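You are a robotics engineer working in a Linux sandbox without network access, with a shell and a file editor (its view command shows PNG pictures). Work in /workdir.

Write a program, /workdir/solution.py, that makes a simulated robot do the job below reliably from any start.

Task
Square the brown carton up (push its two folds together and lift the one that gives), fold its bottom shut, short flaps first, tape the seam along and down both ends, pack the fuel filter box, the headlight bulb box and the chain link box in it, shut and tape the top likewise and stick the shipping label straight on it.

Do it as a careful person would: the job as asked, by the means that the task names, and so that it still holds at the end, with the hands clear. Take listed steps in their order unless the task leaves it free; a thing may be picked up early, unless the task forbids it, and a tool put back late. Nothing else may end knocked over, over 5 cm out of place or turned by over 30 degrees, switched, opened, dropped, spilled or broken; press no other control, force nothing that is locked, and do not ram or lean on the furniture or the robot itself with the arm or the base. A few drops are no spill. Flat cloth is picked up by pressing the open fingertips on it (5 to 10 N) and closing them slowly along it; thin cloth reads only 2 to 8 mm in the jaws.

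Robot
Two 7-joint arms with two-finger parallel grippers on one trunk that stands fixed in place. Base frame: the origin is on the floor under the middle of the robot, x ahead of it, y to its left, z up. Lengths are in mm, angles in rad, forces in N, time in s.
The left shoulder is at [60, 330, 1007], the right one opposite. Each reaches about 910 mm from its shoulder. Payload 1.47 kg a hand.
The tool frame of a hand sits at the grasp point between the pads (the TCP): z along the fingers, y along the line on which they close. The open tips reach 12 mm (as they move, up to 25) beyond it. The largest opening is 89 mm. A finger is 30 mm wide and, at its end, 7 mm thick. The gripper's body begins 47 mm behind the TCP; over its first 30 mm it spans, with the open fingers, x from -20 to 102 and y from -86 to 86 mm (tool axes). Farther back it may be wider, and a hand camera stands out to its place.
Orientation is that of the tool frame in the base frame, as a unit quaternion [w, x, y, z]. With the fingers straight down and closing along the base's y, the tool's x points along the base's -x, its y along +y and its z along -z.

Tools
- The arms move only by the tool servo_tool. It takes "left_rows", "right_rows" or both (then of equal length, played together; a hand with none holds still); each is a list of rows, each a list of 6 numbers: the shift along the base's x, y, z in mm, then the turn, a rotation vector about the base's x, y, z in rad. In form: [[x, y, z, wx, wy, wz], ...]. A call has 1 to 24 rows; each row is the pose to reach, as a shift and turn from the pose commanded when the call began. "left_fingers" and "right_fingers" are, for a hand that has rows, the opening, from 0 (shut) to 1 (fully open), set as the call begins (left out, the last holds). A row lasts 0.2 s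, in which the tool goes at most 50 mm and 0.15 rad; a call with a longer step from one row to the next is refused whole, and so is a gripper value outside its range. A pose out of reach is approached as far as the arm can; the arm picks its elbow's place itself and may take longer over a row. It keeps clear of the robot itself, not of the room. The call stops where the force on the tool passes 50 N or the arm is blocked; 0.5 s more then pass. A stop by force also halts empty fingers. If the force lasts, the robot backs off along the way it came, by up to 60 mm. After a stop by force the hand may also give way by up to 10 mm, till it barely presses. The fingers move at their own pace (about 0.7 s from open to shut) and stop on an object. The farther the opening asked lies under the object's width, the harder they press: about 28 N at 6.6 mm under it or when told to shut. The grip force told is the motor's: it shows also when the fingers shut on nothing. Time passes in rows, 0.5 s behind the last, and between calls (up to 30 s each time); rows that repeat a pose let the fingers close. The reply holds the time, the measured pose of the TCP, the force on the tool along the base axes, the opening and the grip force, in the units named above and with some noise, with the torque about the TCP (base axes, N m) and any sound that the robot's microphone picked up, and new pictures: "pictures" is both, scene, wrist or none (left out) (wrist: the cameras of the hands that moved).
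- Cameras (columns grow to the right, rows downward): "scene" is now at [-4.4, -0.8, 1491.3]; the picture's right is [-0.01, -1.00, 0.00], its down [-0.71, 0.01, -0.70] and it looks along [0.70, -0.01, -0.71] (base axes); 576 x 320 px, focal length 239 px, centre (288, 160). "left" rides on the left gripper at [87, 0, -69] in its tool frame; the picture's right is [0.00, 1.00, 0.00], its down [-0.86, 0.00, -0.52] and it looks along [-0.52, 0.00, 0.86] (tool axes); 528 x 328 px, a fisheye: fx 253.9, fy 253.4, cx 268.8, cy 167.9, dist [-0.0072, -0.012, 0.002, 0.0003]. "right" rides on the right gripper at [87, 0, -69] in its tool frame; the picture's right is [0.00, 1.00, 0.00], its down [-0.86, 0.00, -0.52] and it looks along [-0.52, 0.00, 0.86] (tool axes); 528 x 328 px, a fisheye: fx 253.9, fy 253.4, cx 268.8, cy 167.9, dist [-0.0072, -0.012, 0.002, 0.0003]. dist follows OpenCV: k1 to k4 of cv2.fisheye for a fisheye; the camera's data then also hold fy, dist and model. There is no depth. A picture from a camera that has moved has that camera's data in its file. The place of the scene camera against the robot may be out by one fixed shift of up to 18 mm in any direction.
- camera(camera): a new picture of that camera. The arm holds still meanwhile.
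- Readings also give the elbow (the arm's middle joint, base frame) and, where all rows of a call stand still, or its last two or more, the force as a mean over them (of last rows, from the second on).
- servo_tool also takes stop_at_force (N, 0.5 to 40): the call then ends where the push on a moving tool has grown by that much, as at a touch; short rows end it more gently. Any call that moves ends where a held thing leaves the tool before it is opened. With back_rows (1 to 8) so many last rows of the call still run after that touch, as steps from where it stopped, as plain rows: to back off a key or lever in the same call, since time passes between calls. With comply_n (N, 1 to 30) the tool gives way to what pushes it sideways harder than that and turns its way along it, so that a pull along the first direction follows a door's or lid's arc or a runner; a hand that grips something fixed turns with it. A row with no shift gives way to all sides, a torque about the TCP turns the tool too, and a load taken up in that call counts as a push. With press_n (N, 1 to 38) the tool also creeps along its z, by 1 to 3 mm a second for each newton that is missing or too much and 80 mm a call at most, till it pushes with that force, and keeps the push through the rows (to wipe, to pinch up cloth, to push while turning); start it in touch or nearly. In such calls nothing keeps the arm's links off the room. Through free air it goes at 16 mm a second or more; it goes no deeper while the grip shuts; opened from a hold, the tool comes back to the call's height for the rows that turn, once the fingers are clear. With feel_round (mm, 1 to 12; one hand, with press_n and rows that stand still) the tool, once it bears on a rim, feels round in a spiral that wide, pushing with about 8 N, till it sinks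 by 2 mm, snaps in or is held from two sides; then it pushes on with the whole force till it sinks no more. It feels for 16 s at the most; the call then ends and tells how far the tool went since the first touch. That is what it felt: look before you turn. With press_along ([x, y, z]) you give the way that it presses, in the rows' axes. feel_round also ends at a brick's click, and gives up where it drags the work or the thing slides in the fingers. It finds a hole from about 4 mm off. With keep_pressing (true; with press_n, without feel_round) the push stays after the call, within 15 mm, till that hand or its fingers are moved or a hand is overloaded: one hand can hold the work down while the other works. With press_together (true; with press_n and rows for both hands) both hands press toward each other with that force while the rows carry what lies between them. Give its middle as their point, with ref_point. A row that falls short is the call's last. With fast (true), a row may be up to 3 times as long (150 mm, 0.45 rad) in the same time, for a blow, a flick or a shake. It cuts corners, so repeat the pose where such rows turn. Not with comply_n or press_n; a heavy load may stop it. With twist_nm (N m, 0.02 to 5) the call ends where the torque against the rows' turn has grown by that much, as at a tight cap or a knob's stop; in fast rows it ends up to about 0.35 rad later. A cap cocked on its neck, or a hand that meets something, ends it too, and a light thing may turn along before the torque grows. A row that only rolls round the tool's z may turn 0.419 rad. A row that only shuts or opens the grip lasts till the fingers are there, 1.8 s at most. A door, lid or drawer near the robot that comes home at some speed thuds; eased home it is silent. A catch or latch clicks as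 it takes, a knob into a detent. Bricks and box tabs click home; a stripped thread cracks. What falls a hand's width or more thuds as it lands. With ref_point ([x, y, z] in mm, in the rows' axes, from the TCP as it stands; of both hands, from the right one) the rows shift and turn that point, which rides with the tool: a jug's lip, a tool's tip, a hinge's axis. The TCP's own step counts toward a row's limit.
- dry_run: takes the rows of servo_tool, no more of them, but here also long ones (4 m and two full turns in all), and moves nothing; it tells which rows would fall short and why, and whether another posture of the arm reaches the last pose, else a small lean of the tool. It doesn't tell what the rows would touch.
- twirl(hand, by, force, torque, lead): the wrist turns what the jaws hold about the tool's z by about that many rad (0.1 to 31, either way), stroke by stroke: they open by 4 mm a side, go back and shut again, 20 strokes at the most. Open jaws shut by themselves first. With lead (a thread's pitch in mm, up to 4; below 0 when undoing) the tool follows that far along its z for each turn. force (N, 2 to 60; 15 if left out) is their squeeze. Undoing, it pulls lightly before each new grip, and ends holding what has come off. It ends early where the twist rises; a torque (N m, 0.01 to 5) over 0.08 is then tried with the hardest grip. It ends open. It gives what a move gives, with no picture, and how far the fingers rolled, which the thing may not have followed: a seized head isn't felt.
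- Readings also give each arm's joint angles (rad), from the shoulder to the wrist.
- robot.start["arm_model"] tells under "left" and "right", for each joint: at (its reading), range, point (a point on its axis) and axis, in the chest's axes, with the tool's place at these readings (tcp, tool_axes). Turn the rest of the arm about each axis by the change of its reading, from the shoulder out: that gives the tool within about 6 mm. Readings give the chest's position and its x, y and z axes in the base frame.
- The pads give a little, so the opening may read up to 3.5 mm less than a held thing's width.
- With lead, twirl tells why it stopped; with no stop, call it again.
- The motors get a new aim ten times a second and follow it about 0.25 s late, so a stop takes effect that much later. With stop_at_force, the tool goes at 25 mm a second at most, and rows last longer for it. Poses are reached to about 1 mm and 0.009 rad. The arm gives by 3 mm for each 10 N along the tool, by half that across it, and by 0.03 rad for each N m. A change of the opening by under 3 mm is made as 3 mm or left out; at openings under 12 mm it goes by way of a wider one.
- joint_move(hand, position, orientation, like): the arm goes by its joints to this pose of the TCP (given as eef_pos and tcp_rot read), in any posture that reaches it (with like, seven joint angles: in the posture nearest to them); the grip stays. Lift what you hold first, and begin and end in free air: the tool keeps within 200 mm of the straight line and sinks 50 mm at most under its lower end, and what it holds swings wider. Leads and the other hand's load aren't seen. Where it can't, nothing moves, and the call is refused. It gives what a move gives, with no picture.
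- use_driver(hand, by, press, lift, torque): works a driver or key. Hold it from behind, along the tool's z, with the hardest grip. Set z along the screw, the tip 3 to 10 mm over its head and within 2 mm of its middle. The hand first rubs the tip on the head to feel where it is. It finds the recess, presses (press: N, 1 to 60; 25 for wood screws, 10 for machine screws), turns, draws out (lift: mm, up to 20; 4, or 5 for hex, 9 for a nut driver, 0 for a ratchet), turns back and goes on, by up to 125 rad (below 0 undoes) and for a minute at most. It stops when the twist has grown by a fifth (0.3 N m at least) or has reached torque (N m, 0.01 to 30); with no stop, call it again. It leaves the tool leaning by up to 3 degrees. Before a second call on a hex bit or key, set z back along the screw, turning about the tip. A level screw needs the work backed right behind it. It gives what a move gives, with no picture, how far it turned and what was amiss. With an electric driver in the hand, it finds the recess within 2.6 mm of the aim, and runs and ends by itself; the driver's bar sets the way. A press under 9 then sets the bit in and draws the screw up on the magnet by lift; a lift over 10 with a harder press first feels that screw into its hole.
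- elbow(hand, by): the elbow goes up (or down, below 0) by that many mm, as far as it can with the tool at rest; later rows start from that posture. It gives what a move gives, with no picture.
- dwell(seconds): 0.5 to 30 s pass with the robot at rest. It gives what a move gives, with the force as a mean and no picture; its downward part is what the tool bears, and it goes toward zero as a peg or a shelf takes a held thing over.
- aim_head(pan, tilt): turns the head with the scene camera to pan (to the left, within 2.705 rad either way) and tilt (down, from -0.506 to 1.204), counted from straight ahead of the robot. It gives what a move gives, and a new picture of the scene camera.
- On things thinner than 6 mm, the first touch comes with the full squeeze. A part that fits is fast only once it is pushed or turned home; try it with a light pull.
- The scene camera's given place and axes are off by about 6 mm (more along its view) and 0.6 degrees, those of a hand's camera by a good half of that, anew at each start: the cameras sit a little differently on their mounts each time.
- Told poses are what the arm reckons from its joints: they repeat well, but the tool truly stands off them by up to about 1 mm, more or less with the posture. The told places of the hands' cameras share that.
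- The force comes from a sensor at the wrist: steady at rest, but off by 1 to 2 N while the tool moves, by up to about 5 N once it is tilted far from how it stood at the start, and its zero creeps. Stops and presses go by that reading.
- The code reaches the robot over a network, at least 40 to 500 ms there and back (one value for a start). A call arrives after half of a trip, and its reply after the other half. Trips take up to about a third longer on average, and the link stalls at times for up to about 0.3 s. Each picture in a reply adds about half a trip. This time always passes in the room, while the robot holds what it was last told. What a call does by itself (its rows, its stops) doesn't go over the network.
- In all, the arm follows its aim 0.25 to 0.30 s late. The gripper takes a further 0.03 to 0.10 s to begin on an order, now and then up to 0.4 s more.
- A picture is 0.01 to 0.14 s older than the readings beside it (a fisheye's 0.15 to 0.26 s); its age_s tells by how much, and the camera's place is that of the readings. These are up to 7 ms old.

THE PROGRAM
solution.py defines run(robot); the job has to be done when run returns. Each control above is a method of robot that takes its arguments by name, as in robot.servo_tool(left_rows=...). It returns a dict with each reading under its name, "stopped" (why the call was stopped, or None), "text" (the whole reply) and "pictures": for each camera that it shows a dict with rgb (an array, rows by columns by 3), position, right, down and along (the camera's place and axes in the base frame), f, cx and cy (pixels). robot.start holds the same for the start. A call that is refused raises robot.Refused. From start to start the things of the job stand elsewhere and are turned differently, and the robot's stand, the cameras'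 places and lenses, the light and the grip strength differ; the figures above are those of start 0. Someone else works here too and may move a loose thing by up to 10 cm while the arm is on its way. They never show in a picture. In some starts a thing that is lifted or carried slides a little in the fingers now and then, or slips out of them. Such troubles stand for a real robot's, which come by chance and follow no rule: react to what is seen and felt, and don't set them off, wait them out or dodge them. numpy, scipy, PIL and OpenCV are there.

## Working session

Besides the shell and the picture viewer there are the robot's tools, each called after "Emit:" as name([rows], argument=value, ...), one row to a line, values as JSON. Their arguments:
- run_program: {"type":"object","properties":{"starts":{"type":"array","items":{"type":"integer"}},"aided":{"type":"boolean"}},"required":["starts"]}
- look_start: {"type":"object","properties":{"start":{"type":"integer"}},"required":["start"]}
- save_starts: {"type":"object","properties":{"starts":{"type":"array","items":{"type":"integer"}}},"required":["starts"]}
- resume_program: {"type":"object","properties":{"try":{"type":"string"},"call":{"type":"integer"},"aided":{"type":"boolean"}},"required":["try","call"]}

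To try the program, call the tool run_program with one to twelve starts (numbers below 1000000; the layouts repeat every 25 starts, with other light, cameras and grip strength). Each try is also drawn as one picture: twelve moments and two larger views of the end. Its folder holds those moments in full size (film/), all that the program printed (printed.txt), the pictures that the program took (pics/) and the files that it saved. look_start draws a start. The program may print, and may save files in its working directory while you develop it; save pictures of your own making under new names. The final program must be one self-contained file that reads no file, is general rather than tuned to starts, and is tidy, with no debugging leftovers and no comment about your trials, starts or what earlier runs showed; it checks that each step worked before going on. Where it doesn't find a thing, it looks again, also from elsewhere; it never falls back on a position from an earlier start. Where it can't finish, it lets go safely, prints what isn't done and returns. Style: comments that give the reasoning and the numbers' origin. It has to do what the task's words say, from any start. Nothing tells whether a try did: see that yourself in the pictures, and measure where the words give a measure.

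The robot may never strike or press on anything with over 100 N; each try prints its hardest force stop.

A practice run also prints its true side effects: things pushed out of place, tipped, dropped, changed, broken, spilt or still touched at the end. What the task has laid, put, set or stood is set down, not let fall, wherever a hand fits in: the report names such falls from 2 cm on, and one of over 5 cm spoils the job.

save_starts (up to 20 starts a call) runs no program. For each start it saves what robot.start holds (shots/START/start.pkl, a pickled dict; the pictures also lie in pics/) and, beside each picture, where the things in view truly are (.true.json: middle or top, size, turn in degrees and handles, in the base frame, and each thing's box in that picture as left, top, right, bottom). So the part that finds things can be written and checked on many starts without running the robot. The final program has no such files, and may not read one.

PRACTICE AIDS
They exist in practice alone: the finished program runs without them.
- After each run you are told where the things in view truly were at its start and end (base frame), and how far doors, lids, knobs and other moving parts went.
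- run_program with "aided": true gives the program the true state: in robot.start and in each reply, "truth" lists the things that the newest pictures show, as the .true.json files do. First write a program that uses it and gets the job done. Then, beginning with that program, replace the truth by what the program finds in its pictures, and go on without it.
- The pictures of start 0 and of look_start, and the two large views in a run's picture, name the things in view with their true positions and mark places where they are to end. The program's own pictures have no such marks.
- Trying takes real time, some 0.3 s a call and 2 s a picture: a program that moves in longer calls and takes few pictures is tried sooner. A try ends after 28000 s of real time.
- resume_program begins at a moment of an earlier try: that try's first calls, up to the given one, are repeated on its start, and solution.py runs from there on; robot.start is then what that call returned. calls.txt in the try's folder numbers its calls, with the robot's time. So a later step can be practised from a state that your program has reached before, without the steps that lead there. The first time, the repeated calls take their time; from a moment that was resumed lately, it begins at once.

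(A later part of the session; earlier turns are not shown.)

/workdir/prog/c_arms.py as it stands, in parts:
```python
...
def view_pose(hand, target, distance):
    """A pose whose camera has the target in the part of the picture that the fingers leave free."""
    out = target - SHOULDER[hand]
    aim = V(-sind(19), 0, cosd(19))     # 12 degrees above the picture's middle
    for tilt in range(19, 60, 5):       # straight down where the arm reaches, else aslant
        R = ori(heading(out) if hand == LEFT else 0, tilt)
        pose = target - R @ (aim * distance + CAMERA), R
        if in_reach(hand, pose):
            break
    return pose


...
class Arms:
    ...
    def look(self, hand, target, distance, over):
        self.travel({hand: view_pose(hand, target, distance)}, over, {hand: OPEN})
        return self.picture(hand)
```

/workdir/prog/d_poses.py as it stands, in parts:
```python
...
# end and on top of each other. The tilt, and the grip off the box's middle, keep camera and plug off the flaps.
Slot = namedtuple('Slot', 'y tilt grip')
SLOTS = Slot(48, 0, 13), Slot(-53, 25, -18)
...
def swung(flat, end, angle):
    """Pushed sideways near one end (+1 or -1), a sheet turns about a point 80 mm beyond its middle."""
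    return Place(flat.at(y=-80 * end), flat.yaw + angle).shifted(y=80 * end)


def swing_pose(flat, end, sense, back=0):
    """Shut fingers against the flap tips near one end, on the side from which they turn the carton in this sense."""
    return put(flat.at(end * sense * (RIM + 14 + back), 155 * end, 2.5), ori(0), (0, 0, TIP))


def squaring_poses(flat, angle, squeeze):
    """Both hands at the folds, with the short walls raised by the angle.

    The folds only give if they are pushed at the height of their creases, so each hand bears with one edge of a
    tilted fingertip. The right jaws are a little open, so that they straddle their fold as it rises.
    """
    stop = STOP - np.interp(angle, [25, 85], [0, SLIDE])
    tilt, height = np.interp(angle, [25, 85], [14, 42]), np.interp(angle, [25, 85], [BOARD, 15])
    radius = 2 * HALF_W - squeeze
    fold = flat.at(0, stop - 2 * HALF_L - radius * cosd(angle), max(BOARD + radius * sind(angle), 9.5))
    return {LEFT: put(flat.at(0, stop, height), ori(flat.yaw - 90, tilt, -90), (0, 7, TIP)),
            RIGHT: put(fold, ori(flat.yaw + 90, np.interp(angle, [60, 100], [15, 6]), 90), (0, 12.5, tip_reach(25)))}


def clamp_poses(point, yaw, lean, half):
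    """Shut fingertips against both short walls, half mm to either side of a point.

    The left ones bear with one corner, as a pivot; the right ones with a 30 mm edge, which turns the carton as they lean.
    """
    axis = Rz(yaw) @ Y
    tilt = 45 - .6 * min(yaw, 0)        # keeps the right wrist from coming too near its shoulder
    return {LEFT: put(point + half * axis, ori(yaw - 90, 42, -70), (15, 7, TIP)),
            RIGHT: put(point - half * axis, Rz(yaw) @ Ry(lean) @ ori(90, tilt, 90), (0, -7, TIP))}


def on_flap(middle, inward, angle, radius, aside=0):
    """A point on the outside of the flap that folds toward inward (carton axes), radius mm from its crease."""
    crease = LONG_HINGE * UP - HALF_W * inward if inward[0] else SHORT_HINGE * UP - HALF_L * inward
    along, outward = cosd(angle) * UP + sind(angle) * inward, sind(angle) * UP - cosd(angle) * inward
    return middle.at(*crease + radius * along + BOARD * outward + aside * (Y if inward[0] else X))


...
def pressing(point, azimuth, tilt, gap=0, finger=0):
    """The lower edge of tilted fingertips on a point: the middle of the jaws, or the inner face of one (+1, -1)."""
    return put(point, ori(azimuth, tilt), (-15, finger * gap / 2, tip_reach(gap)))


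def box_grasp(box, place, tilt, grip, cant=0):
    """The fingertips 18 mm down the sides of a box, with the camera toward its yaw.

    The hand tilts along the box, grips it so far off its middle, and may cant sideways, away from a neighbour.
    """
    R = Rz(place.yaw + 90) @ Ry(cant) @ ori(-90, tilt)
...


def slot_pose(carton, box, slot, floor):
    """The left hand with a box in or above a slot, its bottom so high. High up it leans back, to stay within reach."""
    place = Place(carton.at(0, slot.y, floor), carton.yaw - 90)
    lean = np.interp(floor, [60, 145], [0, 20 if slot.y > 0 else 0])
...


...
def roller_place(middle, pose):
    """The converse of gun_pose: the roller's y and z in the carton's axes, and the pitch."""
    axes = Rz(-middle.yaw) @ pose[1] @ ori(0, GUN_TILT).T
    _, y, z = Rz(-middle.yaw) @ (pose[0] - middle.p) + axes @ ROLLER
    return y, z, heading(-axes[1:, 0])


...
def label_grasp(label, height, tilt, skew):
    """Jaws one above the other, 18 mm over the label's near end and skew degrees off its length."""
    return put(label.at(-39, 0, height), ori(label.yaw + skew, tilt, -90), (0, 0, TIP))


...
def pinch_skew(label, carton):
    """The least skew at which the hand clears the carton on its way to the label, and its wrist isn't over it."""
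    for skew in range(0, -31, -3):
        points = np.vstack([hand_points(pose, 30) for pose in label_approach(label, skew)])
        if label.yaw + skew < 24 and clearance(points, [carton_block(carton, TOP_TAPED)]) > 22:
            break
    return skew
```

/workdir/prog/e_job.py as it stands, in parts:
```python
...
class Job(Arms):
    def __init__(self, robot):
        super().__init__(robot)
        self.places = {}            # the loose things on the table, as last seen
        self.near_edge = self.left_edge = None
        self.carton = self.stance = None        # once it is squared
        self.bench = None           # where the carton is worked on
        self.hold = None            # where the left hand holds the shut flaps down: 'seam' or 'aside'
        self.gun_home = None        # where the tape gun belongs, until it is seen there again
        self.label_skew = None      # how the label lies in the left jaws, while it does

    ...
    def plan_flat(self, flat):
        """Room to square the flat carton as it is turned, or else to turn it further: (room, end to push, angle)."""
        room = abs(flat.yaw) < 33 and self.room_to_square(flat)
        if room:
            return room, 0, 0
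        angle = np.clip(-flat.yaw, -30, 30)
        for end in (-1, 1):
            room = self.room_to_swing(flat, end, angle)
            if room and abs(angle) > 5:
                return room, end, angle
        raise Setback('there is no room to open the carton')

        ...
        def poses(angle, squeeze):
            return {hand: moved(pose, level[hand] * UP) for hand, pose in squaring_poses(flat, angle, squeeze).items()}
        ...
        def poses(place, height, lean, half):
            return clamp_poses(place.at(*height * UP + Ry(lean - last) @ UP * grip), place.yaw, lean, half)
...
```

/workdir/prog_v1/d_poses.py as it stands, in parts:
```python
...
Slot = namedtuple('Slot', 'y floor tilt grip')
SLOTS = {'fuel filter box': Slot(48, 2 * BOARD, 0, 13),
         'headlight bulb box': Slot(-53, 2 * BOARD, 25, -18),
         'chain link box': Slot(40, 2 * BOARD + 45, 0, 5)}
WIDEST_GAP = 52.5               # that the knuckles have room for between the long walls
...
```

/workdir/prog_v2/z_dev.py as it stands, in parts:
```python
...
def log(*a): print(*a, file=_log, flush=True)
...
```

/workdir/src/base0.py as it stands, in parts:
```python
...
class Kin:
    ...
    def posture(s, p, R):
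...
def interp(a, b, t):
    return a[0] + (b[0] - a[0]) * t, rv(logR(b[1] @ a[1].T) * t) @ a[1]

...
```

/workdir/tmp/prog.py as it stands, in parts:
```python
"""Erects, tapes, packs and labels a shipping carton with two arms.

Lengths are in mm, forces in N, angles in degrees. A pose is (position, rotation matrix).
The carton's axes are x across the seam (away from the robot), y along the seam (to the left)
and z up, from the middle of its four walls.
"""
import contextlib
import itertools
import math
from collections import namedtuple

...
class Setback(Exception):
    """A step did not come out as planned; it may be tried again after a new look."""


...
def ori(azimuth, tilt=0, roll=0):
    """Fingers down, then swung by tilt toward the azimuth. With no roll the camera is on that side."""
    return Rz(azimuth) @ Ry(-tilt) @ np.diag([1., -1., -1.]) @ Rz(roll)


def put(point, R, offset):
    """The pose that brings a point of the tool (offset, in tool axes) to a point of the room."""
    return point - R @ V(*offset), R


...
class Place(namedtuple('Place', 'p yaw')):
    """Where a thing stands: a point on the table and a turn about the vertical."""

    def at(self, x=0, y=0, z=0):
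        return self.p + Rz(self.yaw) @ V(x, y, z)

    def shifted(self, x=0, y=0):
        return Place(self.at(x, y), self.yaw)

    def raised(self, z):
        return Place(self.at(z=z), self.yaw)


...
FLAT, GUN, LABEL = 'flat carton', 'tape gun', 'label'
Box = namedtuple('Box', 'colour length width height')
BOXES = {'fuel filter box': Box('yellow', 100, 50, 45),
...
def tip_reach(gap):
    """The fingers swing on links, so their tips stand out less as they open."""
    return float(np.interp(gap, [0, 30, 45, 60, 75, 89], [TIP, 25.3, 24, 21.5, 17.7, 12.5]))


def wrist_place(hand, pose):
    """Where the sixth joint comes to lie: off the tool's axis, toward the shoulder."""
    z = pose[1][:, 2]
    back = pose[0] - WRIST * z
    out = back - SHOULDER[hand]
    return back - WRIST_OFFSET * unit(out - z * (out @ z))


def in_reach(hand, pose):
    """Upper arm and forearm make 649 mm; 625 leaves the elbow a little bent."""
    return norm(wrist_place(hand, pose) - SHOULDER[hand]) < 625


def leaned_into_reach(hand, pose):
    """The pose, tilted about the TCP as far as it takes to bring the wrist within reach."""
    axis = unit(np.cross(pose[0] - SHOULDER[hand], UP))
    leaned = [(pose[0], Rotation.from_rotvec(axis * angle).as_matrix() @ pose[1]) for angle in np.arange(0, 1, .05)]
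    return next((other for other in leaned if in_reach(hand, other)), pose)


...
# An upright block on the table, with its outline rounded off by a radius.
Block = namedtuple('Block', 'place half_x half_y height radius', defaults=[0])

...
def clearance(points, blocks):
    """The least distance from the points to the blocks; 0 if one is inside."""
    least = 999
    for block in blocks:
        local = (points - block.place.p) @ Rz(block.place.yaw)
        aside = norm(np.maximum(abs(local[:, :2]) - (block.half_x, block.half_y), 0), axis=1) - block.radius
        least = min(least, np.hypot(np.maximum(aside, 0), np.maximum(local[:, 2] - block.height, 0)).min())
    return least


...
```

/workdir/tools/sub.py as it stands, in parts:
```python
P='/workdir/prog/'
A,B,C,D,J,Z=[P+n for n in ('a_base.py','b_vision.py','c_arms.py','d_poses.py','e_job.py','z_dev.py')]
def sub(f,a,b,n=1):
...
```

```bash
cd /workdir && rm -rf prog_v3 && cp -r prog prog_v3 && cat > prog/a_base.py <<'EOF'
"""Erects, tapes, packs and labels a shipping carton with two arms.

The flat carton is opened by its folds into a lying tube and stood bottom up. Its flaps are folded and held by the
left hand while the right one rolls the tape gun over them. Two quarter turns set it on its bottom; it is packed,
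shut and taped in the same way, and labelled. Each step is checked by sight, force or sound, and tried again after
a new look if it failed.

Lengths are in mm, forces in N, angles in degrees. A pose is (position, rotation matrix). The carton's axes are
x across the seam (away from the robot), y along the seam (to the left) and z up, from the middle of its four walls.
"""
import contextlib
import itertools
import math
from collections import namedtuple

import cv2
import numpy as np
from numpy.linalg import norm
from scipy.spatial.transform import Rotation


class Setback(Exception):
    """A step did not come out as planned; it may be tried again after a new look."""


# ================================================================ geometry

def V(*values):
    return np.array(values, float)


X, Y, UP = np.eye(3)


def sind(angle):
    return math.sin(math.radians(angle))


def cosd(angle):
    return math.cos(math.radians(angle))


def wrap(angle):
    return (angle + 180) % 360 - 180


def unit(v):
    return v / norm(v)


def heading(v):
    return math.degrees(math.atan2(v[1], v[0]))


def Ry(angle):
    c, s = cosd(angle), sind(angle)
    return V([c, 0, s], [0, 1, 0], [-s, 0, c])


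def Rz(angle):
    c, s = cosd(angle), sind(angle)
    return V([c, -s, 0], [s, c, 0], [0, 0, 1])


def turn_between(Ra, Rb):
    """The rotation vector (rad) that takes one orientation to another."""
    return Rotation.from_matrix(Rb @ Ra.T).as_rotvec()


def turned(R, rotation_vector):
    return Rotation.from_rotvec(rotation_vector).as_matrix() @ R


def moved(pose, shift):
    return pose[0] + shift, pose[1]


def blend(a, b, part):
    return a[0] + (b[0] - a[0]) * part, turned(a[1], turn_between(a[1], b[1]) * part)


def ori(azimuth, tilt=0, roll=0):
    """Fingers down, then swung by tilt toward the azimuth. With no roll the camera is on that side."""
    return Rz(azimuth) @ Ry(-tilt) @ np.diag([1., -1., -1.]) @ Rz(roll)


def put(point, R, offset):
    """The pose that brings a point of the tool (offset, in tool axes) to a point of the room."""
    return point - R @ V(*offset), R


class Place(namedtuple('Place', 'p yaw')):
    """Where a thing stands: a point on the table and a turn about the vertical."""

    def at(self, x=0, y=0, z=0):
        return self.p + self.vector(x, y, z)

    def vector(self, x, y, z):
        return Rz(self.yaw) @ V(x, y, z)

    def shifted(self, x=0, y=0):
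        return Place(self.at(x, y), self.yaw)

    def raised(self, z):
        return Place(self.at(z=z), self.yaw)


# ================================================================ the robot (from its description and arm model)

LEFT, RIGHT = HANDS = 'left', 'right'
SIDE = {LEFT: 1, RIGHT: -1}
SHOULDER = {LEFT: V(60, 330, 1007), RIGHT: V(60, -330, 1007)}
OPEN = 89
TIP = 24.6                      # the shut fingertips, beyond the TCP
EDGE, FINGER = 15, 7            # half a finger's width, and its thickness
WRIST, WRIST_OFFSET = 247, 76   # the sixth joint lies this far behind and beside the TCP
CAMERA = V(87, 0, -69)
CAMERA_AXES = {'right': Y, 'down': V(-0.856, 0, -0.517), 'along': V(-0.517, 0, 0.856)}


def tip_reach(gap):
    """The fingers swing on links, so their tips stand out less as they open."""
    return float(np.interp(gap, [0, 30, 45, 60, 75, OPEN], [TIP, 25.3, 24, 21.5, 17.7, 12.5]))


def wrist_place(hand, pose):
    """Where the sixth joint comes to lie: off the tool's axis, toward the shoulder."""
    z = pose[1][:, 2]
    back = pose[0] - WRIST * z
    out = back - SHOULDER[hand]
    return back - WRIST_OFFSET * unit(out - z * (out @ z))


def in_reach(hand, pose):
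    """Upper arm and forearm make 649 mm; 625 leaves the elbow a little bent."""
    return norm(wrist_place(hand, pose) - SHOULDER[hand]) < 625


def leaned_into_reach(hand, pose):
    """The pose, tilted about the TCP as far as it takes to bring the wrist within reach."""
    axis = unit(np.cross(pose[0] - SHOULDER[hand], UP))
    leaned = [(pose[0], turned(pose[1], axis * angle)) for angle in np.arange(0, 1, .05)]
    return next((other for other in leaned if in_reach(hand, other)), pose)


def hand_points(pose, gap):
    """Points on the outside of a gripper."""
    tip, half = tip_reach(gap), gap / 2
    finger = [(half + out, tip - back) for out, back in ((0, 0), (FINGER, 0), (8, 30), (16, 45), (34, 58))]
    knuckle = 52 + .8 * half, -38 - .6 * half
    points = [(x, y, z) for x in (-EDGE, 0, EDGE) for y, z in (*finger, knuckle)]
    points += [(x, y, z) for y in (0, 45) for x, z in ((-20, -47), (20, -47), (-38, -80), (38, -80))]  # body
    points += [(102, 20, -58), (72, 20, -75), (-62, 25, -105), (-62, 25, -145)]                 # camera and plug
    points = V(*points)
    return np.vstack([points, points * [1, -1, 1]]) @ pose[1].T + pose[0]


# ================================================================ the things (sizes as measured on them)

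TABLE = 800
BOARD = 3.5
HALF_L, HALF_W = 105, 75            # the carton's inside; its creases lie on the inner faces
SHORT_HINGE, LONG_HINGE = 44, 48    # from the middle to the creases of the short and the long flaps
FLAP = 76
LID = LONG_HINGE + BOARD            # from the middle to a shut end
RIM = LONG_HINGE + FLAP             # from the middle to an open end
FOLD = HALF_L + HALF_W              # from the middle of the flat carton to either fold
LYING = HALF_W + BOARD              # height of the middle when the carton lies on a long wall
LABEL_HEIGHT = 75                   # the 114 x 76 label lies on a stand, with its near end sticking out

FLAT, GUN, LABEL = 'flat carton', 'tape gun', 'label'
Box = namedtuple('Box', 'colour length width height')
BOXES = {'fuel filter box': Box('yellow', 100, 50, 45),
         'headlight bulb box': Box('blue', 85, 45, 40),
         'chain link box': Box('green', 65, 40, 28)}

# An upright block on the table, with its outline widened and rounded off by a radius.
Block = namedtuple('Block', 'place half_x half_y height radius', defaults=[0])


def blocks_of(name, place):
    """The room that a loose thing takes up."""
    if name in BOXES:
        box = BOXES[name]
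        return [Block(place, box.length / 2, box.width / 2, box.height)]
    if name == FLAT:
        return [Block(place, RIM, FOLD, 3 * BOARD)]
    if name == LABEL:       # with the column and the foot of its stand
        return [Block(place.shifted(5), 63, 39, LABEL_HEIGHT + 2), Block(place.shifted(18), 55, 55, 15)]
    return [Block(place.shifted(10), 70, 12, 42),               # the gun's handle,
            Block(place.shifted(130, 28), 0, 0, 58, 56),        # roll
            Block(place.shifted(215, -15), 20, 15, 58, 15)]     # and nose


def clearance(points, blocks):
    """The least distance from the points to the blocks; 0 if one is inside."""
    least = math.inf
    for block in blocks:
        local = (points - block.place.p) @ Rz(block.place.yaw)
        aside = norm(np.maximum(abs(local[:, :2]) - (block.half_x, block.half_y), 0), axis=1) - block.radius
        least = min(least, np.hypot(np.maximum(aside, 0), np.maximum(local[:, 2] - block.height, 0)).min())
    return least


def footprint(place, half_x, half_y):
    """Points over a rectangle on the table, 26 mm apart at most, so that no box can stand between them."""
    xs, ys = (np.linspace(-h, h, int(h / 13) + 2) for h in (half_x, half_y))
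    return (xs[:, None, None] * X + ys[None, :, None] * Y).reshape(-1, 3) @ Rz(place.yaw).T + place.p

EOF
cat > prog/b_vision.py <<'EOF'
# ================================================================ seeing
#
# There is no depth, but every top face has a known height. So a hand camera's picture is laid on the level plane
# at that height, and a thing's outline and colours are matched to it in millimetres.

def project(pic, points):
    """Pixel places of points of the room in a fisheye picture."""
    d = np.float32(points - pic['position'])
    x, y, z = (d @ np.float32(pic[axis]) for axis in ('right', 'down', 'along'))
    r = np.hypot(x, y) + 1e-6
    t = np.arctan2(r, z)
    s = t * np.polyval(np.float32([*pic['dist'][::-1], 1]), t * t) / r
    return np.float32(np.stack([pic['cx'] - .5 + pic['f'] * s * x, pic['cy'] - .5 + pic['fy'] * s * y], -1))


def log_tones(rgb):
    """Log green, and the logs of red and of blue over green, which shade leaves alone."""
    r, g, b = np.log(np.float32(rgb) + 12).transpose(2, 0, 1)       # 12 quiets the grain in the dark
    return np.dstack([g, r - g, b - g])


def colour_cast(pic, usual):
    """By how much a camera tints a view whose prevailing (red, blue) tones are known."""
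    seen = np.median(log_tones(pic['rgb'][:220, 60:-60]), (0, 1))   # above the fingers, within the fisheye's circle
    return np.float32([0, *np.clip(seen[1:] - usual, -.1, .1)])


def tones(pic, points):
    """The picture at a grid of points, without its camera's cast."""
    if 'tones' not in pic:
        pic['tones'] = log_tones(pic['rgb']) - pic['cast']
    return cv2.remap(pic['tones'], project(pic, points), None, cv2.INTER_LINEAR, borderMode=cv2.BORDER_REPLICATE)


def overhead(pic, centre, yaw, half, px):
    """The picture laid on the level plane through centre, px mm to a pixel, with its first axis along yaw."""
    xs, ys = (np.arange(-round(h / px), round(h / px) + 1) * px for h in half)
    points = centre + xs[:, None, None] * Rz(yaw)[:, 0] + ys[None, :, None] * Rz(yaw)[:, 1]
    return tones(pic, points), points


def ramp(value, none, full):
    return np.clip((value - none) / (full - none), 0, 1)


# How much a pixel looks like each stuff. Besides wood and card, the usual (red, blue) tones are yellow (.25, -.80),
# blue (-.16, .15), green (-.16, -.35), red (.75, -.17) and white (.06, -.10); the ramps lie between these.
WOOD, CARD = (.29, -.50), (.30, -.43)
COLOURS = {
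    'yellow': lambda g, r, b: ramp(b, -.60, -.70) * ramp(r, .40, .33) * ramp(r, 0, .1) * ramp(g, 3.8, 4.1),
    'blue': lambda g, r, b: ramp(b - r, .12, .22) * ramp(b, -.05, .03) * ramp(g, 3.6, 3.9),
    'green': lambda g, r, b: ramp(r, 0, -.08) * ramp(b, -.12, -.22) * ramp(g, 3.6, 3.9),
    'red': lambda g, r, b: ramp(r + b, .15, .28) * ramp(r, .35, .45),
    'white': lambda g, r, b: ramp(g, 4.95, 5.15) * ramp(b - r, -.35, -.25),
    'dark': lambda g, r, b: ramp(g, 4.7, 4.4) * ramp(abs(r) + abs(b), .3, .2),
    'card': lambda g, r, b: ramp(abs(b - CARD[1]), .12, .06) * ramp(abs(r - CARD[0]), .14, .08) * ramp(g, 3.9, 4.2),
    'wood': lambda g, r, b: ramp(abs(b - WOOD[1]), .20, .15) * ramp(abs(r - WOOD[0]), .16, .12) * ramp(g, 4.3, 4.5),
}

# A model is a list of marks: level lines or patches, given in the thing's axes at a height z over the table,
# where a picture should show an 'edge', a dark 'line' or one of the colours.
Mark = namedtuple('Mark', 'kind z x0 x1 y0 y1 weight', defaults=[1])


def outline(z, x0, x1, y0, y1):
    """A rectangle's two ends, then its two sides."""
    return [Mark('edge', z, x, x, y0, y1) for x in (x0, x1)] + [Mark('edge', z, x0, x1, y, y) for y in (y0, y1)]


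def panel(colour, z, x0, x1, y0, y1):
    return outline(z, x0, x1, y0, y1) + [Mark(colour, z, x0, x1, y0, y1, 2)]


def box_models(box):
    """A box as it should lie, then on its side after a fall, each with its dark band (27 % of a face) to either side.

    The band's ends tell the top face from the plain end faces.
    """
    x, models = box.length / 2, []
    for (y, z), side in itertools.product(((box.width / 2, box.height), (box.height / 2, box.width)), (-1, 1)):
        band, rest = (sorted((.46 * side * y, s * side * y)) for s in (1, -1))
        models.append(outline(z, -x, x, -y, y)[2:] + outline(z, -x, x, *band)[:2]
                      + [Mark('dark', z, end - 3, end + 3, *band, .5) for end in (3 - x, x - 3)]
                      + [Mark(box.colour, z, -x, x, *rest, 2)])
    return models


def label_model(height):
    return panel('white', height, -57, 57, -38, 38)


# The two slots between the flaps lie 30 mm left of the middle when the bottom flaps face the robot.
FLAT_MODEL = [Mark('card', 11, -115, 115, -170, 170, 2)] + [mark for s in (-1, 1) for mark in (
    Mark('edge', 11, s * 123, s * 123, -177, 27), Mark('edge', 11, s * 119.5, s * 119.5, 33, 177, .7),
    Mark('edge', 11, -118, 118, s * 176 - 1, s * 176 - 1), Mark('line', 11, s * 84 - 34, s * 84 + 34, 30, 30, 1.5))]

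# The gun lies on its side: the red handle along x, and the red hub of the roll, 38 mm in radius.
GUN_MODEL = [Mark('red', 40, -58, 66, -9, 9, 2), Mark('red', 55, 104, 156, 2, 54, 2),
             Mark('edge', 40, -58, -58, -8, 8, .5), *outline(40, -55, 66, -11, 11)[2:],
             *(Mark('edge', 55, 130 + r, 130 + r, 21, 33, .5) for r in (-38, 38)),
             *(Mark('edge', 55, 124, 136, 27 + r, 27 + r, .5) for r in (-38, 38))]

# For each loose thing: its models, and the least score that counts as seen (about 80 % of a clear view's).
MODELS = {FLAT: ([FLAT_MODEL], .55), GUN: ([GUN_MODEL], .72), LABEL: ([label_model(LABEL_HEIGHT)], .7),
          **{name: (box_models(box), .6) for name, box in BOXES.items()}}

# The squared carton's top face, with heights from that face: the cut edges of four upright flaps; the part of two
# shut flaps and their seam that the left hand leaves free; and a shut end with the 48 mm tape along it.
RIM_MODEL = outline(-1, -76.75, 76.75, -100, 100)[:2] + outline(-5, -70, 70, -106.75, 106.75)[2:]
LID_MODEL = [*outline(0, -FLAP, FLAP, -100, 20)[:2], Mark('line', 0, 0, 0, -100, 20),
             Mark('edge', -5, -70, 70, -106, -106), Mark('card', 0, -70, 70, -100, 20)]
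TAPED_MODEL = outline(-1, -FLAP, FLAP, -HALF_L, HALF_L) + outline(0, -24, 24, -107, 107)[2:]

# How the carton stands as the job goes on: the heights of its middle and top, its model and least score,
# and from how far above and aside it is looked at.
Stance = namedtuple('Stance', 'name middle top model least distance aside', defaults=[0])
TUBE = Stance('squared up', LYING, 2 * LYING, panel('card', 0, -RIM, RIM, -HALF_L, HALF_L), .65, 300)
BOTTOM_OPEN = Stance('standing bottom up', RIM, 2 * RIM, RIM_MODEL, .64, 230)
BOTTOM_SHUT = Stance('with its bottom shut', RIM, RIM + LID, LID_MODEL, .58, 260, -90)
BOTTOM_TAPED = Stance('with its bottom taped', RIM, RIM + LID, TAPED_MODEL, .52, 260)
ON_SIDE = Stance('on its side', LYING, 2 * LYING, panel('card', 0, -RIM, LID, -HALF_L, HALF_L), .68, 260)
TOP_OPEN = Stance('standing open', LID, LID + RIM, RIM_MODEL, .64, 230)
TOP_SHUT = Stance('with its top shut', LID, 2 * LID, LID_MODEL, .58, 260, -90)
TOP_TAPED = Stance('with its top taped', LID, 2 * LID, TAPED_MODEL, .52, 260)


def response(image, kind, axis, px):
    """From 0 to 1, how well each pixel shows a colour, or an edge or dark line met along the axis."""
    if kind in COLOURS:
        return COLOURS[kind](*image.transpose(2, 0, 1))
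    size = [round(3 / px) | 1] * 2
    size[axis] = round(14 / px) | 1             # smoothing over 14 mm along a line takes out grain and print
    smooth = cv2.blur(image if kind == 'edge' else image[..., 0], tuple(size))
    step = max(1, round((2 if kind == 'edge' else 5) / px))
    before, after = np.roll(smooth, step, axis), np.roll(smooth, -step, axis)
    if kind == 'edge':
        contrast = np.sqrt((after - before) ** 2 @ np.float32([1, 4, 4]))
    else:
        contrast = np.maximum(np.minimum(before, after) - smooth, 0)
    return contrast / (contrast + .12)          # saturates, so that one strong edge can't outvote the rest


def sweep(pic, model, centre, reach, yaws, px):
    """The best (score, place) of a model on a grid within reach of centre; a score is the marks' mean response."""
    half = [max(abs(v) for mark in model for v in mark[i:i + 2]) + reach + 8 + 3 * px for i in (2, 4)]
    n, total = round(reach / px), sum(mark.weight for mark in model)
    best = -1, None
    for yaw in yaws:
        planes, sums, score = {}, {}, 0
        for kind, z, x0, x1, y0, y1, weight in model:
            if z not in planes:
                planes[z] = overhead(pic, centre + z * UP, yaw, half, px)[0]
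            axis = int(x0 != x1)
            if (kind, z, axis) not in sums:
                sums[kind, z, axis] = cv2.integral(response(planes[z], kind, axis, px))
            ci, cj = (size // 2 - n for size in planes[z].shape[:2])
            i0, i1 = ci + round(x0 / px), ci + round(x1 / px) + 1
            j0, j1 = cj + round(y0 / px), cj + round(y1 / px) + 1
            a, b, c, d = (sums[kind, z, axis][i:i + 2 * n + 1, j:j + 2 * n + 1] for i in (i0, i1) for j in (j0, j1))
            score = score + (a - b - c + d) * (weight / total / (i1 - i0) / (j1 - j0))
        i, j = np.unravel_index(np.argmax(score), score.shape)
        if score[i, j] > best[0]:
            best = score[i, j], Place(centre, yaw).shifted((i - n) * px, (j - n) * px)
    return best


def match(pic, model, guess, reach, spread):
    """The best (score, place) within reach (mm) and spread (degrees) of a guess, from coarse to fine."""
    size = max(abs(v) for mark in model for v in mark[2:6])
    for px in (3, 1.5, .75) if size > 80 else (2, 1, .5):
        step = math.degrees(px / size) * (2 if px >= 2 else 1)      # moves the model's rim by a pixel or two
        count = math.ceil(spread / step)
        score, guess = sweep(pic, model, guess.p, reach, guess.yaw + step * np.arange(-count, count + 1), px)
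        reach, spread = 2 * px, step
    return score, Place(guess.p, wrap(guess.yaw))


def spot_near(pic, name, guess, reach=14, spread=6, allowance=0):
    """The place of a thing near a guess, or None. The allowance lowers the score asked of a partly hidden thing."""
    models, least = MODELS[name]
    for group in filter(None, (models[:2], models[2:])):    # a box counts as fallen only if it doesn't fit upright
        score, place = max((match(pic, model, guess, reach, spread) for model in group), key=lambda fit: fit[0])
        if score > least - allowance:
            return place
    return None


def spot(pic, name, near, reach):
    """The place of a thing within reach of a point, however it is turned, or None."""
    if name in (FLAT, GUN):
        return spot_near(pic, name, Place(near, 0), reach, 180)
    patch = MODELS[name][0][0][-1]      # the rest have a colour of their own: begin where that is densest
    image, points = overhead(pic, near + patch.z * UP, 0, (reach, reach), 3)
    density = cv2.GaussianBlur(response(image, patch.kind, 0, 3), (0, 0), (patch.y1 - patch.y0) / 5)
    return spot_near(pic, name, Place(points.reshape(-1, 3)[np.argmax(density)] - patch.z * UP, 0), 36, 90)


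def colour_area(pic, colour, place, half):
    """How many square mm of a level rectangle show a colour."""
    return 4 * np.sum(response(overhead(pic, *place, half, 2)[0], colour, 0, 2) > .5)


def table_edges(pic, centre):
    """The x of the table's near edge and the y of its left one, or of as much as is seen of it."""
    image, points = overhead(pic, centre, 0, (330, 420), 3)
    wood = response(image, 'wood', 0, 3)
    i, j = (size // 2 for size in wood.shape)
    rows = wood[:i, j - 50:j + 50].mean(1)
    near = np.argmax(np.cumsum(.3 - rows))      # where the rows change from mostly floor to mostly table
    columns = wood[near + 10:near + 90, j:].mean(0)
    return points[near + 1, 0, 0], points[0, j + np.argmax(np.cumsum(columns - .5)), 1]


def taped(pic, middle, y, z):
    """Whether there is tape on the carton's middle line at (y, z); it is redder than the card by 0.2 or more."""
    def redness(xs):
        return np.median(tones(pic, V([middle.at(x, y, z) for x in xs])) @ V(0, 1, -1))
    return redness(range(-14, 15, 2)) - redness([s * x for s in (-1, 1) for x in range(40, 66, 3)]) > .12


def mount_error(pics):
    """How far a hand camera sits off its told place (tool axes), from where it sees the open fingertips."""
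    camera = dict(pics[0], position=CAMERA, **CAMERA_AXES)
    # The dark fingers stay put while the table passes behind them, so each pixel's brightest value outlines them.
    image = np.float32(np.minimum(np.max([pic['rgb'][..., 0] for pic in pics], 0), 150))
    corner = np.zeros((41, 81), np.float32)     # dark within the outer side and the tip; 4 pixels to a mm
    corner[15:20, :38], corner[21:26, :38] = -1 / 190, 1 / 190
    corner[:18, 35:40] -= 1 / 90
    corner[:18, 41:46] += 1 / 90
    ys, zs = np.arange(35, 70, .25), np.arange(-12, 32, .25)
    A, b = np.zeros((3, 3)), np.zeros(3)        # least squares: the shift that brings both rays onto the true corners
    for side in (-1, 1):
        points = EDGE * X + side * ys[:, None, None] * Y + zs[None, :, None] * UP
        face = cv2.remap(image, project(camera, points), None, cv2.INTER_LINEAR)
        fit = cv2.matchTemplate(face, corner, cv2.TM_CCORR)
        i, j = np.unravel_index(np.argmax(fit), fit.shape)
        ray = unit(points[i + 20, j + 40] - CAMERA)
        across = np.eye(3) - np.outer(ray, ray)
        A += across
        b += across @ (V(EDGE, side * (OPEN / 2 + FINGER), 11) - CAMERA)
    error = np.linalg.solve(A, b)
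    return error if norm(error) < 15 else np.zeros(3)      # more than that is no mount error but a bad fit

EOF
git mv 2>/dev/null; rm prog/c_arms.py prog/d_poses.py
cat > prog/c_poses.py <<'EOF'
# ================================================================ how the hands meet the work

def view_pose(hand, target, distance):
    """A pose whose camera has the target in the part of the picture that the fingers leave free."""
    azimuth = heading(target - SHOULDER[hand]) if hand == LEFT else 0
    aim = V(-sind(19), 0, cosd(19))     # 12 degrees above the picture's middle
    for tilt in range(19, 60, 5):       # straight down where the arm reaches, else aslant
        pose = put(target, ori(azimuth, tilt), CAMERA + aim * distance)
        if in_reach(hand, pose):
            break
    return pose


def pressing(point, azimuth, tilt, gap=0, finger=0):
    """The lower edge of tilted fingertips on a point: the middle of the jaws, or the inner face of one (+1, -1)."""
    return put(point, ori(azimuth, tilt), (-EDGE, finger * gap / 2, tip_reach(gap)))


def carton_block(place, stance):
    return Block(place, RIM if stance is TUBE else LYING, HALF_L + BOARD, stance.top)


# ---------------------------------------------------------------- the flat carton

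STOP = FOLD + 7     # where the left fingers wait for the left fold
SLIDE = 100         # the carton is slid right as it opens, so that its overbend (150 cos 45) needs no more room


def swung(flat, end, angle):
    """Pushed sideways near one end (+1 or -1), a sheet turns about a point 80 mm beyond its middle."""
    return Place(flat.at(y=-80 * end), flat.yaw + angle).shifted(y=80 * end)


def swing_pose(flat, end, sense, back=0):
    """Shut fingers against the flap tips near one end, on the side from which they turn the carton in this sense."""
    return put(flat.at(end * sense * (RIM + EDGE - 1 + back), 155 * end, 2.5), ori(0), (0, 0, TIP))


def squaring_poses(flat, angle, squeeze):
    """Both hands at the folds, with the short walls raised by the angle.

    The folds only give if they are pushed at the height of their creases (3.5 and 9.5 mm), so each hand bears with
    one edge of a tilted fingertip. The right jaws are 25 mm open, so that they straddle their fold as it rises.
    """
    stop = STOP - np.interp(angle, [25, 85], [0, SLIDE])
    left = flat.at(0, stop, np.interp(angle, [25, 85], [BOARD, 15]))
    radius = 2 * HALF_W - squeeze
    right = flat.at(0, stop - 2 * HALF_L - radius * cosd(angle), max(BOARD + radius * sind(angle), 9.5))
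    left_tilt, right_tilt = np.interp(angle, [25, 85], [14, 42]), np.interp(angle, [60, 100], [15, 6])
    return {LEFT: put(left, ori(flat.yaw - 90, left_tilt, -90), (0, FINGER, TIP)),
            RIGHT: put(right, ori(flat.yaw + 90, right_tilt, 90), (0, 25 / 2, tip_reach(25)))}


# ---------------------------------------------------------------- turning and folding

LEAST_LEAN = 20     # of the right hand at the end of a quarter turn; its camera then stays above the label
HIGH_GRIP = 15      # how far above its middle the hands hold a carton that comes to stand low
WIDE = 130          # from the middle to fingers that clear the short walls
TIGHT = 100         # and to fingers that hold them: 8 mm of squeeze a side make 10 N


def clamp_poses(point, yaw, lean, half):
    """Shut fingertips against both short walls, half mm to either side of a point.

    The left ones bear with one corner, as a pivot. The right ones bear with a whole edge, which turns the carton
    as they lean.
    """
    axis = Rz(yaw) @ Y
    tilt = 45 - .6 * min(yaw, 0)        # keeps the right wrist from coming too near its shoulder
    return {LEFT: put(point + half * axis, ori(yaw - 90, 42, -70), (EDGE, FINGER, TIP)),
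            RIGHT: put(point - half * axis, Rz(yaw) @ Ry(lean) @ ori(90, tilt, 90), (0, -FINGER, TIP))}


def on_flap(middle, inward, angle, radius, aside):
    """A point on the outside of the flap that folds toward inward (carton axes), radius mm from its crease."""
    crease = LONG_HINGE * UP - HALF_W * inward if inward[0] else SHORT_HINGE * UP - HALF_L * inward
    along, outward = cosd(angle) * UP + sind(angle) * inward, sind(angle) * UP - cosd(angle) * inward
    return middle.at(*crease + radius * along + BOARD * outward + aside * (Y if inward[0] else X))


def left_flap_pose(middle, angle):
    """The end face of the shut left fingers rolls over the flap, from its upper edge to its lower one."""
    upper = angle < 32
    point = on_flap(middle, -Y, angle, np.interp(angle, [32, 90], [68, 56]) - (0 if upper else 2 * EDGE), -12)
    return put(point, ori(middle.yaw - 90, 90 - 32), (EDGE if upper else -EDGE, 0, TIP))


def right_flap_pose(middle, angle):
    """One finger of the open right hand folds this flap, and the other comes down on the left flap.

    Both short flaps are met 12 mm this side of their middle, which leaves the far flap room to come in.
    """
    return pressing(on_flap(middle, Y, angle, HALF_L - OPEN / 2, -12), middle.yaw, 10, OPEN, 1)


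def far_flap_pose(middle, angle, above):
    """The edge of the shut left fingers across the far flap's tip, beside the right hand."""
    return put(on_flap(middle, -X, angle, FLAP, 65) + above * UP, ori(middle.yaw - 90, 38, -90), (0, -FINGER, TIP))


def near_flap_pose(middle, angle):
    """One finger of the left hand, 48 mm open, folds the near flap, and the other comes down on the far flap."""
    return pressing(on_flap(middle, X, angle, HALF_W - 24, 70), middle.yaw - 90, 45, 48, 1)


# ---------------------------------------------------------------- taping

GUN_GRIP = V(35, 0, 33)     # the TCP on the 23 mm handle, close to the gun's weight
GUN_TILT = 45               # of the hand on the handle; so the wrist has the range for the whole stroke
ROLLER = V(236, -33, 29.5) - GUN_GRIP
# The handle's angle above the way along the seam. The gun's plate clears the first wall from 85 degrees on,
# and the last one up to 45.
STEEP_PITCH, LOW_PITCH = 95, 40
# How far the roller gives way (mm per N, carton axes): the arm's give, and the wrist's on a lever of 200 mm.
ROLLER_GIVE = {STEEP_PITCH: V([0, 0, 0], [0, 1.4, 0], [0, 0, .35]),
               LOW_PITCH: V([0, 0, 0], [0, 1.3, -.47], [0, -.47, .55])}
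TAPE_HOLDS = -30            # with the roller this far along, a third of the seam is stuck and holds the flaps


def at_pitch(values, pitch):
    """What is known for the steep and the low pitch, for one between them."""
    part = (pitch - LOW_PITCH) / (STEEP_PITCH - LOW_PITCH)
    return part * values[STEEP_PITCH] + (1 - part) * values[LOW_PITCH]


def gun_grasp(gun, tilt):
    return gun.at(*GUN_GRIP), ori(gun.yaw, tilt)


def gun_pose(roller, yaw, pitch):
    """The right hand with the gun upright in the plane of the seam, and its roller at a point."""
    nose = -(cosd(pitch) * Y + sind(pitch) * UP)
    axes = Rz(yaw) @ np.column_stack([nose, np.cross(-X, nose), -X])
    return roller - axes @ ROLLER, axes @ ori(0, GUN_TILT)


def roller_place(middle, pose):
    """The converse of gun_pose: the roller's y and z in the carton's axes, and the pitch."""
    axes = Rz(-middle.yaw) @ pose[1] @ ori(0, GUN_TILT).T
    _, y, z = Rz(-middle.yaw) @ (pose[0] - middle.p) + axes @ ROLLER
    return y, z, heading(-axes[1:, 0])


def tape_stroke():
    """(roller's middle, surface normal, pitch) in carton axes: 60 mm up the right end, along the seam, 60 mm down.

    The roller is 12.5 mm in radius and the creases are notched, so it rounds a corner on an arc of 18 mm.
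    """
    def point(y, z, slope, pitch):
        normal = sind(slope) * Y + cosd(slope) * UP
        return V(0, y, z) + 18 * normal, normal, pitch
    return ([point(-102, z, -90, STEEP_PITCH) for z in (-10, 0, 12, 24, 36)]
            + [point(-102, 46, slope, np.interp(slope, [-90, 0], [STEEP_PITCH, 85])) for slope in range(-90, 1, 15)]
            + [point(y, 46, 0, np.interp(y, [TAPE_HOLDS, 10, 85], [85, 78, LOW_PITCH])) for y in range(-90, 91, 15)]
            + [point(102, 46, slope, LOW_PITCH) for slope in range(0, 91, 15)]
            + [point(102, z, 90, LOW_PITCH) for z in (40, 32, 22, 11, 0, -10)])


def way_aside(middle):
    """Poses that take the left hand off the seam and down on the near flap, 58 mm from the seam.

    It lies down in the plane of its arm, so that the wrist bends downward, under the right forearm. Then it swings
    and rolls out of the way of the right hand's camera.
    """
    point = middle.at(-58, 0, LID)
    azimuth = heading(point - SHOULDER[LEFT])
    hold = put(point, ori(azimuth + 20, 72, 50), (-EDGE, FINGER, TIP))
    return [*(pressing(point + V(-45, 55, 25), azimuth, tilt) for tilt in (35, 70)), moved(hold, V(-20, 15, 25)), hold]


# ---------------------------------------------------------------- packing

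# In the carton the gripper (147 mm wide round the largest box) fits only on the middle line, so the boxes go end to
# end and on top of each other. The tilt, and the grip off the box's middle, keep camera and plug off the flaps.
Slot = namedtuple('Slot', 'y tilt grip')
SLOTS = Slot(48, 0, 13), Slot(-53, 25, -18)
FLOOR, CEILING = 2 * BOARD, LID + SHORT_HINGE       # the inside of the shut carton, over the table
WIDEST_GAP = 52.5                                   # that the knuckles have room for between the long walls


def box_grasp(box, place, tilt, grip, cant=0):
    """The fingertips 18 mm down the sides of a box, with the camera toward its yaw.

    The hand tilts along the box, grips it so far off its middle, and may cant sideways, away from a neighbour.
    """
    R = Rz(place.yaw + 90) @ Ry(cant) @ ori(-90, tilt)
    return put(place.at(grip, 0, box.height - 18), R, (0, 0, tip_reach(box.width)))


def slot_pose(carton, box, slot, floor):
    """The left hand with a box in or above a slot, its bottom so high.

    An upright hand is out of reach high up, so there it leans back; the box then keeps that much off the wall.
    """
    place = Place(carton.at(0, slot.y, floor), carton.yaw - 90)
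    lean = 0 if slot.tilt else np.interp(floor, [60, 145], [0, 20])
    return box_grasp(box, place.shifted(lean), slot.tilt + lean, slot.grip)


# ---------------------------------------------------------------- labelling

# The left hand lies down and rises here, close in and in the plane of its arm. So its wrist always bends the same
# way: up for taking the label, and down, where it reaches farther, for laying it on.
LEVEL = V(525, 125, 1010), ori(-24, 85, -90)
STEEP = V(525, 125, 1070), ori(-24, 35, -90)


def label_grasp(label, height, tilt, skew):
    """Jaws one above the other, 18 mm over the label's near end and skew degrees off its length."""
    return put(label.at(-39, 0, height), ori(label.yaw + skew, tilt, -90), (0, 0, TIP))


def label_approach(label, skew):
    """The jaws slide over the label, aslant to keep the knuckles off the table.

    They rise before they shut, or they would lever it against its stand.
    """
    return [label_grasp(label.shifted(x), LABEL_HEIGHT + z, 62, skew) for x, z in ((-35, -6), (0, -4), (0, 7))]


def pinch_skew(label, carton):
    """The least skew at which the hand clears the carton on its way to the label, and its wrist isn't over it."""
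    for skew in range(0, -31, -3):
        points = np.vstack([hand_points(pose, 30) for pose in label_approach(label, skew)])
        if label.yaw + skew < 24 and clearance(points, [carton_block(carton, TOP_TAPED)]) > 22:
            break
    return skew


def label_target(carton):
    """Lengthwise on the far top flap, as the carton's leaflet shows it, and 8 mm in from the edge."""
    return Place(carton.at(32), carton.yaw - 90)


def label_pat(label, along, above):
    """The right fingers, 30 mm open, on the label on the carton."""
    return pressing(label.at(along, 0, TOP_TAPED.top + above), label.yaw + 180, 35, 30)

EOF
cat > prog/d_arms.py <<'EOF'
# ================================================================ moving

# Out of each other's way, and higher than the standing carton.
REST = {LEFT: (V(450, 260, 1130), ori(-30, 25)), RIGHT: (V(450, -560, 1130), ori(20, 25))}

# Joint angles (rad): the usual posture, and those for taping. The right elbow out leaves the last joint its range,
# and the left elbow back lets the right forearm pass.
ELBOW_UP = 0, -.2, 0, 1.7, 0, 1.3, 0
ELBOW_OUT = 1, -.8, -.8, 2.2, -.7, .9, -1
ELBOW_BACK = .95, .6, -.75, 2.2, .7, -.7, -.9

ARM_GIVE = .6       # mm per N, of an arm pressing down with tilted fingers
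MOST_ROWS = 24      # in one call
LADEN = {'step': 30, 'turn': .1}    # the pace with something in the hand, two thirds of the usual one


class Arms:
    """The robot's controls, in absolute poses."""

    def __init__(self, robot):
        self.robot = robot
        self.readings = dict(robot.start)
        self.aim = {hand: self.pose(hand) for hand in HANDS}    # the commanded poses
        self.holding = dict.fromkeys(HANDS)                     # the pose in which a held thing was taken
        self.mount = dict.fromkeys(HANDS, np.zeros(3))          # how far the cameras sit off their told places
        self.cast = dict.fromkeys(HANDS, 0)                     # and how they tint their pictures
        self.pressure = {}                                      # the upward force that a pressing hand should read
        self.heard = ''                                         # all sounds since it was last emptied

    def call(self, control, **arguments):
        reply = getattr(self.robot, control)(**arguments)
        self.readings.update(reply)
        self.heard += str(reply.get('heard', ''))
        for hand in HANDS:
            if self.holding[hand] and self.gap(hand) < 10:      # half of the thinnest load, the gun's handle
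                self.holding[hand], self.aim[hand] = None, self.pose(hand)
                raise Setback(f'the {hand} hand has lost its load')
        return reply

    def pose(self, hand):
        w, x, y, z = self.readings[hand + '_tcp_rot']
        return V(*self.readings[hand + '_eef_pos']), Rotation.from_quat([x, y, z, w]).as_matrix()

    def force(self, hand):
        return V(*self.readings[hand + '_force'])

    def gap(self, hand):
        return self.readings[hand + '_finger_gap']

    def wait(self, seconds=.5):
        self.call('dwell', seconds=seconds)

    def unwind(self, hand, pose, posture=ELBOW_UP):
        """Goes by the joints to a pose; the posture's first angle counts from the pose's direction."""
        x, y, z, w = Rotation.from_matrix(pose[1]).as_quat().tolist()
        swing = -SIDE[hand] * math.radians(heading(pose[0] - SHOULDER[hand]))
        for _ in range(2):
            try:
                self.call('joint_move', hand=hand, position=pose[0].tolist(), orientation=[w, x, y, z],
                          like=[swing + posture[0], *posture[1:]])
                break
            except self.robot.Refused:      # the joints' way would swing too wide: get nearer first
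                self.move(hand, pose)
                self.call('elbow', hand=hand, by=200)
        self.wait()
        self.aim[hand] = self.pose(hand)

    def rows(self, stages, step, turn):
        """The stages, cut into rows of step mm and turn rad at most."""
        rows, last = [], self.aim
        for stage in stages:
            count = math.ceil(max(max(norm(p - last[hand][0]) / step, norm(turn_between(last[hand][1], R)) / turn, 1)
                                  for hand, (p, R) in stage.items()))
            rows += [{hand: blend(last[hand], stage[hand], (i + 1) / count) for hand in stage} for i in range(count)]
            last = stage
        return rows

    def path(self, stages, gaps=None, step=45, turn=.14, touch=None):
        """Takes one hand or both through the stages, each {hand: pose}; the usual pace is just under the robot's most.

        With touch (N) it ends at a contact, and tells whether there was one.
        """
        hands, rows = list(stages[0]), self.rows(stages, step, turn)
        for first in range(0, len(rows), MOST_ROWS):
            batch = rows[first:first + MOST_ROWS]
            arguments = {'stop_at_force': touch} if touch else {}
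            for hand in hands:
                p, R = self.aim[hand]
                arguments[hand + '_rows'] = [np.r_[row[hand][0] - p, turn_between(R, row[hand][1])].tolist()
                                             for row in batch]
                if gaps and not first:
                    arguments[hand + '_fingers'] = gaps[hand] / OPEN
            reply = self.call('servo_tool', **arguments)
            stopped = reply['stopped'] or ('out of reach' in reply['text'] and 'a pose is out of reach')
            if not stopped:
                self.aim.update(batch[-1])
                continue
            self.aim.update({hand: self.pose(hand) for hand in hands})
            if 'left the tool' in stopped and not any(self.holding[hand] for hand in hands):
                # Only card that lay between open fingers has come away: go on from the nearest row.
                done = np.argmin([sum(norm(row[hand][0] - self.aim[hand][0]) for hand in hands) for row in batch])
                return self.path(rows[first + done:], None, step, turn, touch)
            if touch and 'as was asked' in stopped:
                return True
            raise Setback(stopped)
        return False

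    def move(self, hand, *poses, gap=None, **pace):
        return self.path([{hand: pose} for pose in poses], None if gap is None else {hand: gap}, **pace)

    def shift(self, hand, by, **pace):
        return self.move(hand, moved(self.aim[hand], by), **pace)

    def grip(self, hand, gap):
        self.move(hand, self.aim[hand], gap=min(gap, OPEN))

    def travel(self, goals, over, gaps=None, **pace):
        """Takes the hands to {hand: pose}: up to the height over, across, and down."""
        stages = [{}, {}, {}]
        for hand, goal in goals.items():
            if norm(self.force(hand)) < 3 and norm(self.aim[hand][0] - self.pose(hand)[0]) > 5:
                self.aim[hand] = self.pose(hand)        # it has given way, as both hands do at a touch of either
            start, end = (moved(pose, max(over - pose[0][2], 0) * UP) for pose in (self.aim[hand], goal))
            # Half way as seen from the resting hand, so that the wrist never takes the way past its limit.
            rest = REST[hand][1]
            half = turned(rest, (turn_between(rest, start[1]) + turn_between(rest, end[1])) / 2)
            for stage, pose in zip(stages, (start, ((start[0] + end[0]) / 2, half), end)):
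                stage[hand] = leaned_into_reach(hand, pose)
        self.path([*stages, goals], gaps, **pace)

    def rest(self, hand):
        """Takes a hand aside. Its elbow drifts from move to move, and is set right here, in free air."""
        if norm(self.aim[hand][0] - REST[hand][0]) > 5:
            with contextlib.suppress(Setback):      # where the straight way is barred, the joints find another
                self.travel({hand: REST[hand]}, REST[hand][0][2])
            self.unwind(hand, REST[hand])

    def bear(self, hand, pose, newtons, idle=None):
        """Presses down where the pose just touches; tells how far below it the hand came.

        idle is the upward force read in free air, if the hand isn't there now.
        """
        self.pressure[hand] = newtons + (self.force(hand)[2] if idle is None else idle)
        self.move(hand, moved(pose, -ARM_GIVE * newtons * UP), step=8)
        self.keep_bearing(hand)
        return pose[0][2] - self.pose(hand)[0][2]

    def keep_bearing(self, hand):
        """Brings a pressing hand to within 2 N of its force, which is as good as the sensor."""
        for _ in range(8):
            missing = self.pressure[hand] - self.force(hand)[2]
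            if abs(missing) < 2:
                break
            self.shift(hand, -np.clip(ARM_GIVE * missing, -5, 4) * UP)

    def picture(self, hand):
        self.wait()     # the arm is still settling after a move, and a picture is up to 0.26 s old
        pic = self.call('camera', camera=hand)['pictures'][hand]
        return dict(pic, position=V(*pic['position']) + self.pose(hand)[1] @ self.mount[hand], cast=self.cast[hand])

    def calibrate(self, hand, point):
        """Finds how a camera sits, from the open fingertips against three patches of bright table near a point."""
        pics = []
        for shift in (V(0, 70, 250), V(-50, 0, 250), V(0, -70, 250)):
            self.move(hand, (point + shift, ori(0, 45)), gap=OPEN)
            pics.append(self.picture(hand))
        self.mount[hand] = mount_error(pics)

EOF
sed -i "s/'c_arms.py','d_poses.py'/'d_arms.py','c_poses.py'/" tools/sub.py; cd tools; grep -h -B1 -A1 'match on its side' ../runs/057_start{58,61,85}/log.txt | grep match | cut -c1-50
```

```text
 # match with its top taped z176 0.68 505.2,-233.0
 # match on its side z157 0.55 530.8,-223.5 -0.5 m
 # match on its side z157 0.73 498.5,-230.0 1.0 mo
 # match on its side z157 0.73 498.5,-230.0 1.0 mo
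 # match standing open z176 0.49 466.0,-221.9 -4.6
 # match with its top taped z176 0.65 542.2,-206.0
 # match on its side z157 0.51 574.8,-197.7 -6.5 m
 # match on its side z157 0.78 538.5,-201.5 0.7 mo
 # match on its side z157 0.79 538.5,-201.5 0.7 mo
 # match standing open z176 0.40 505.9,-208.4 6.3 
 # match with its top taped z176 0.68 503.1,-251.5
 # match on its side z157 0.51 537.3,-246.2 -7.7 m
 # match on its side z157 0.79 497.7,-249.4 1.7 mo
 # match on its side z157 0.79 497.7,-249.4 1.4 mo
 # match standing open z176 0.49 465.5,-258.0 4.1 
```

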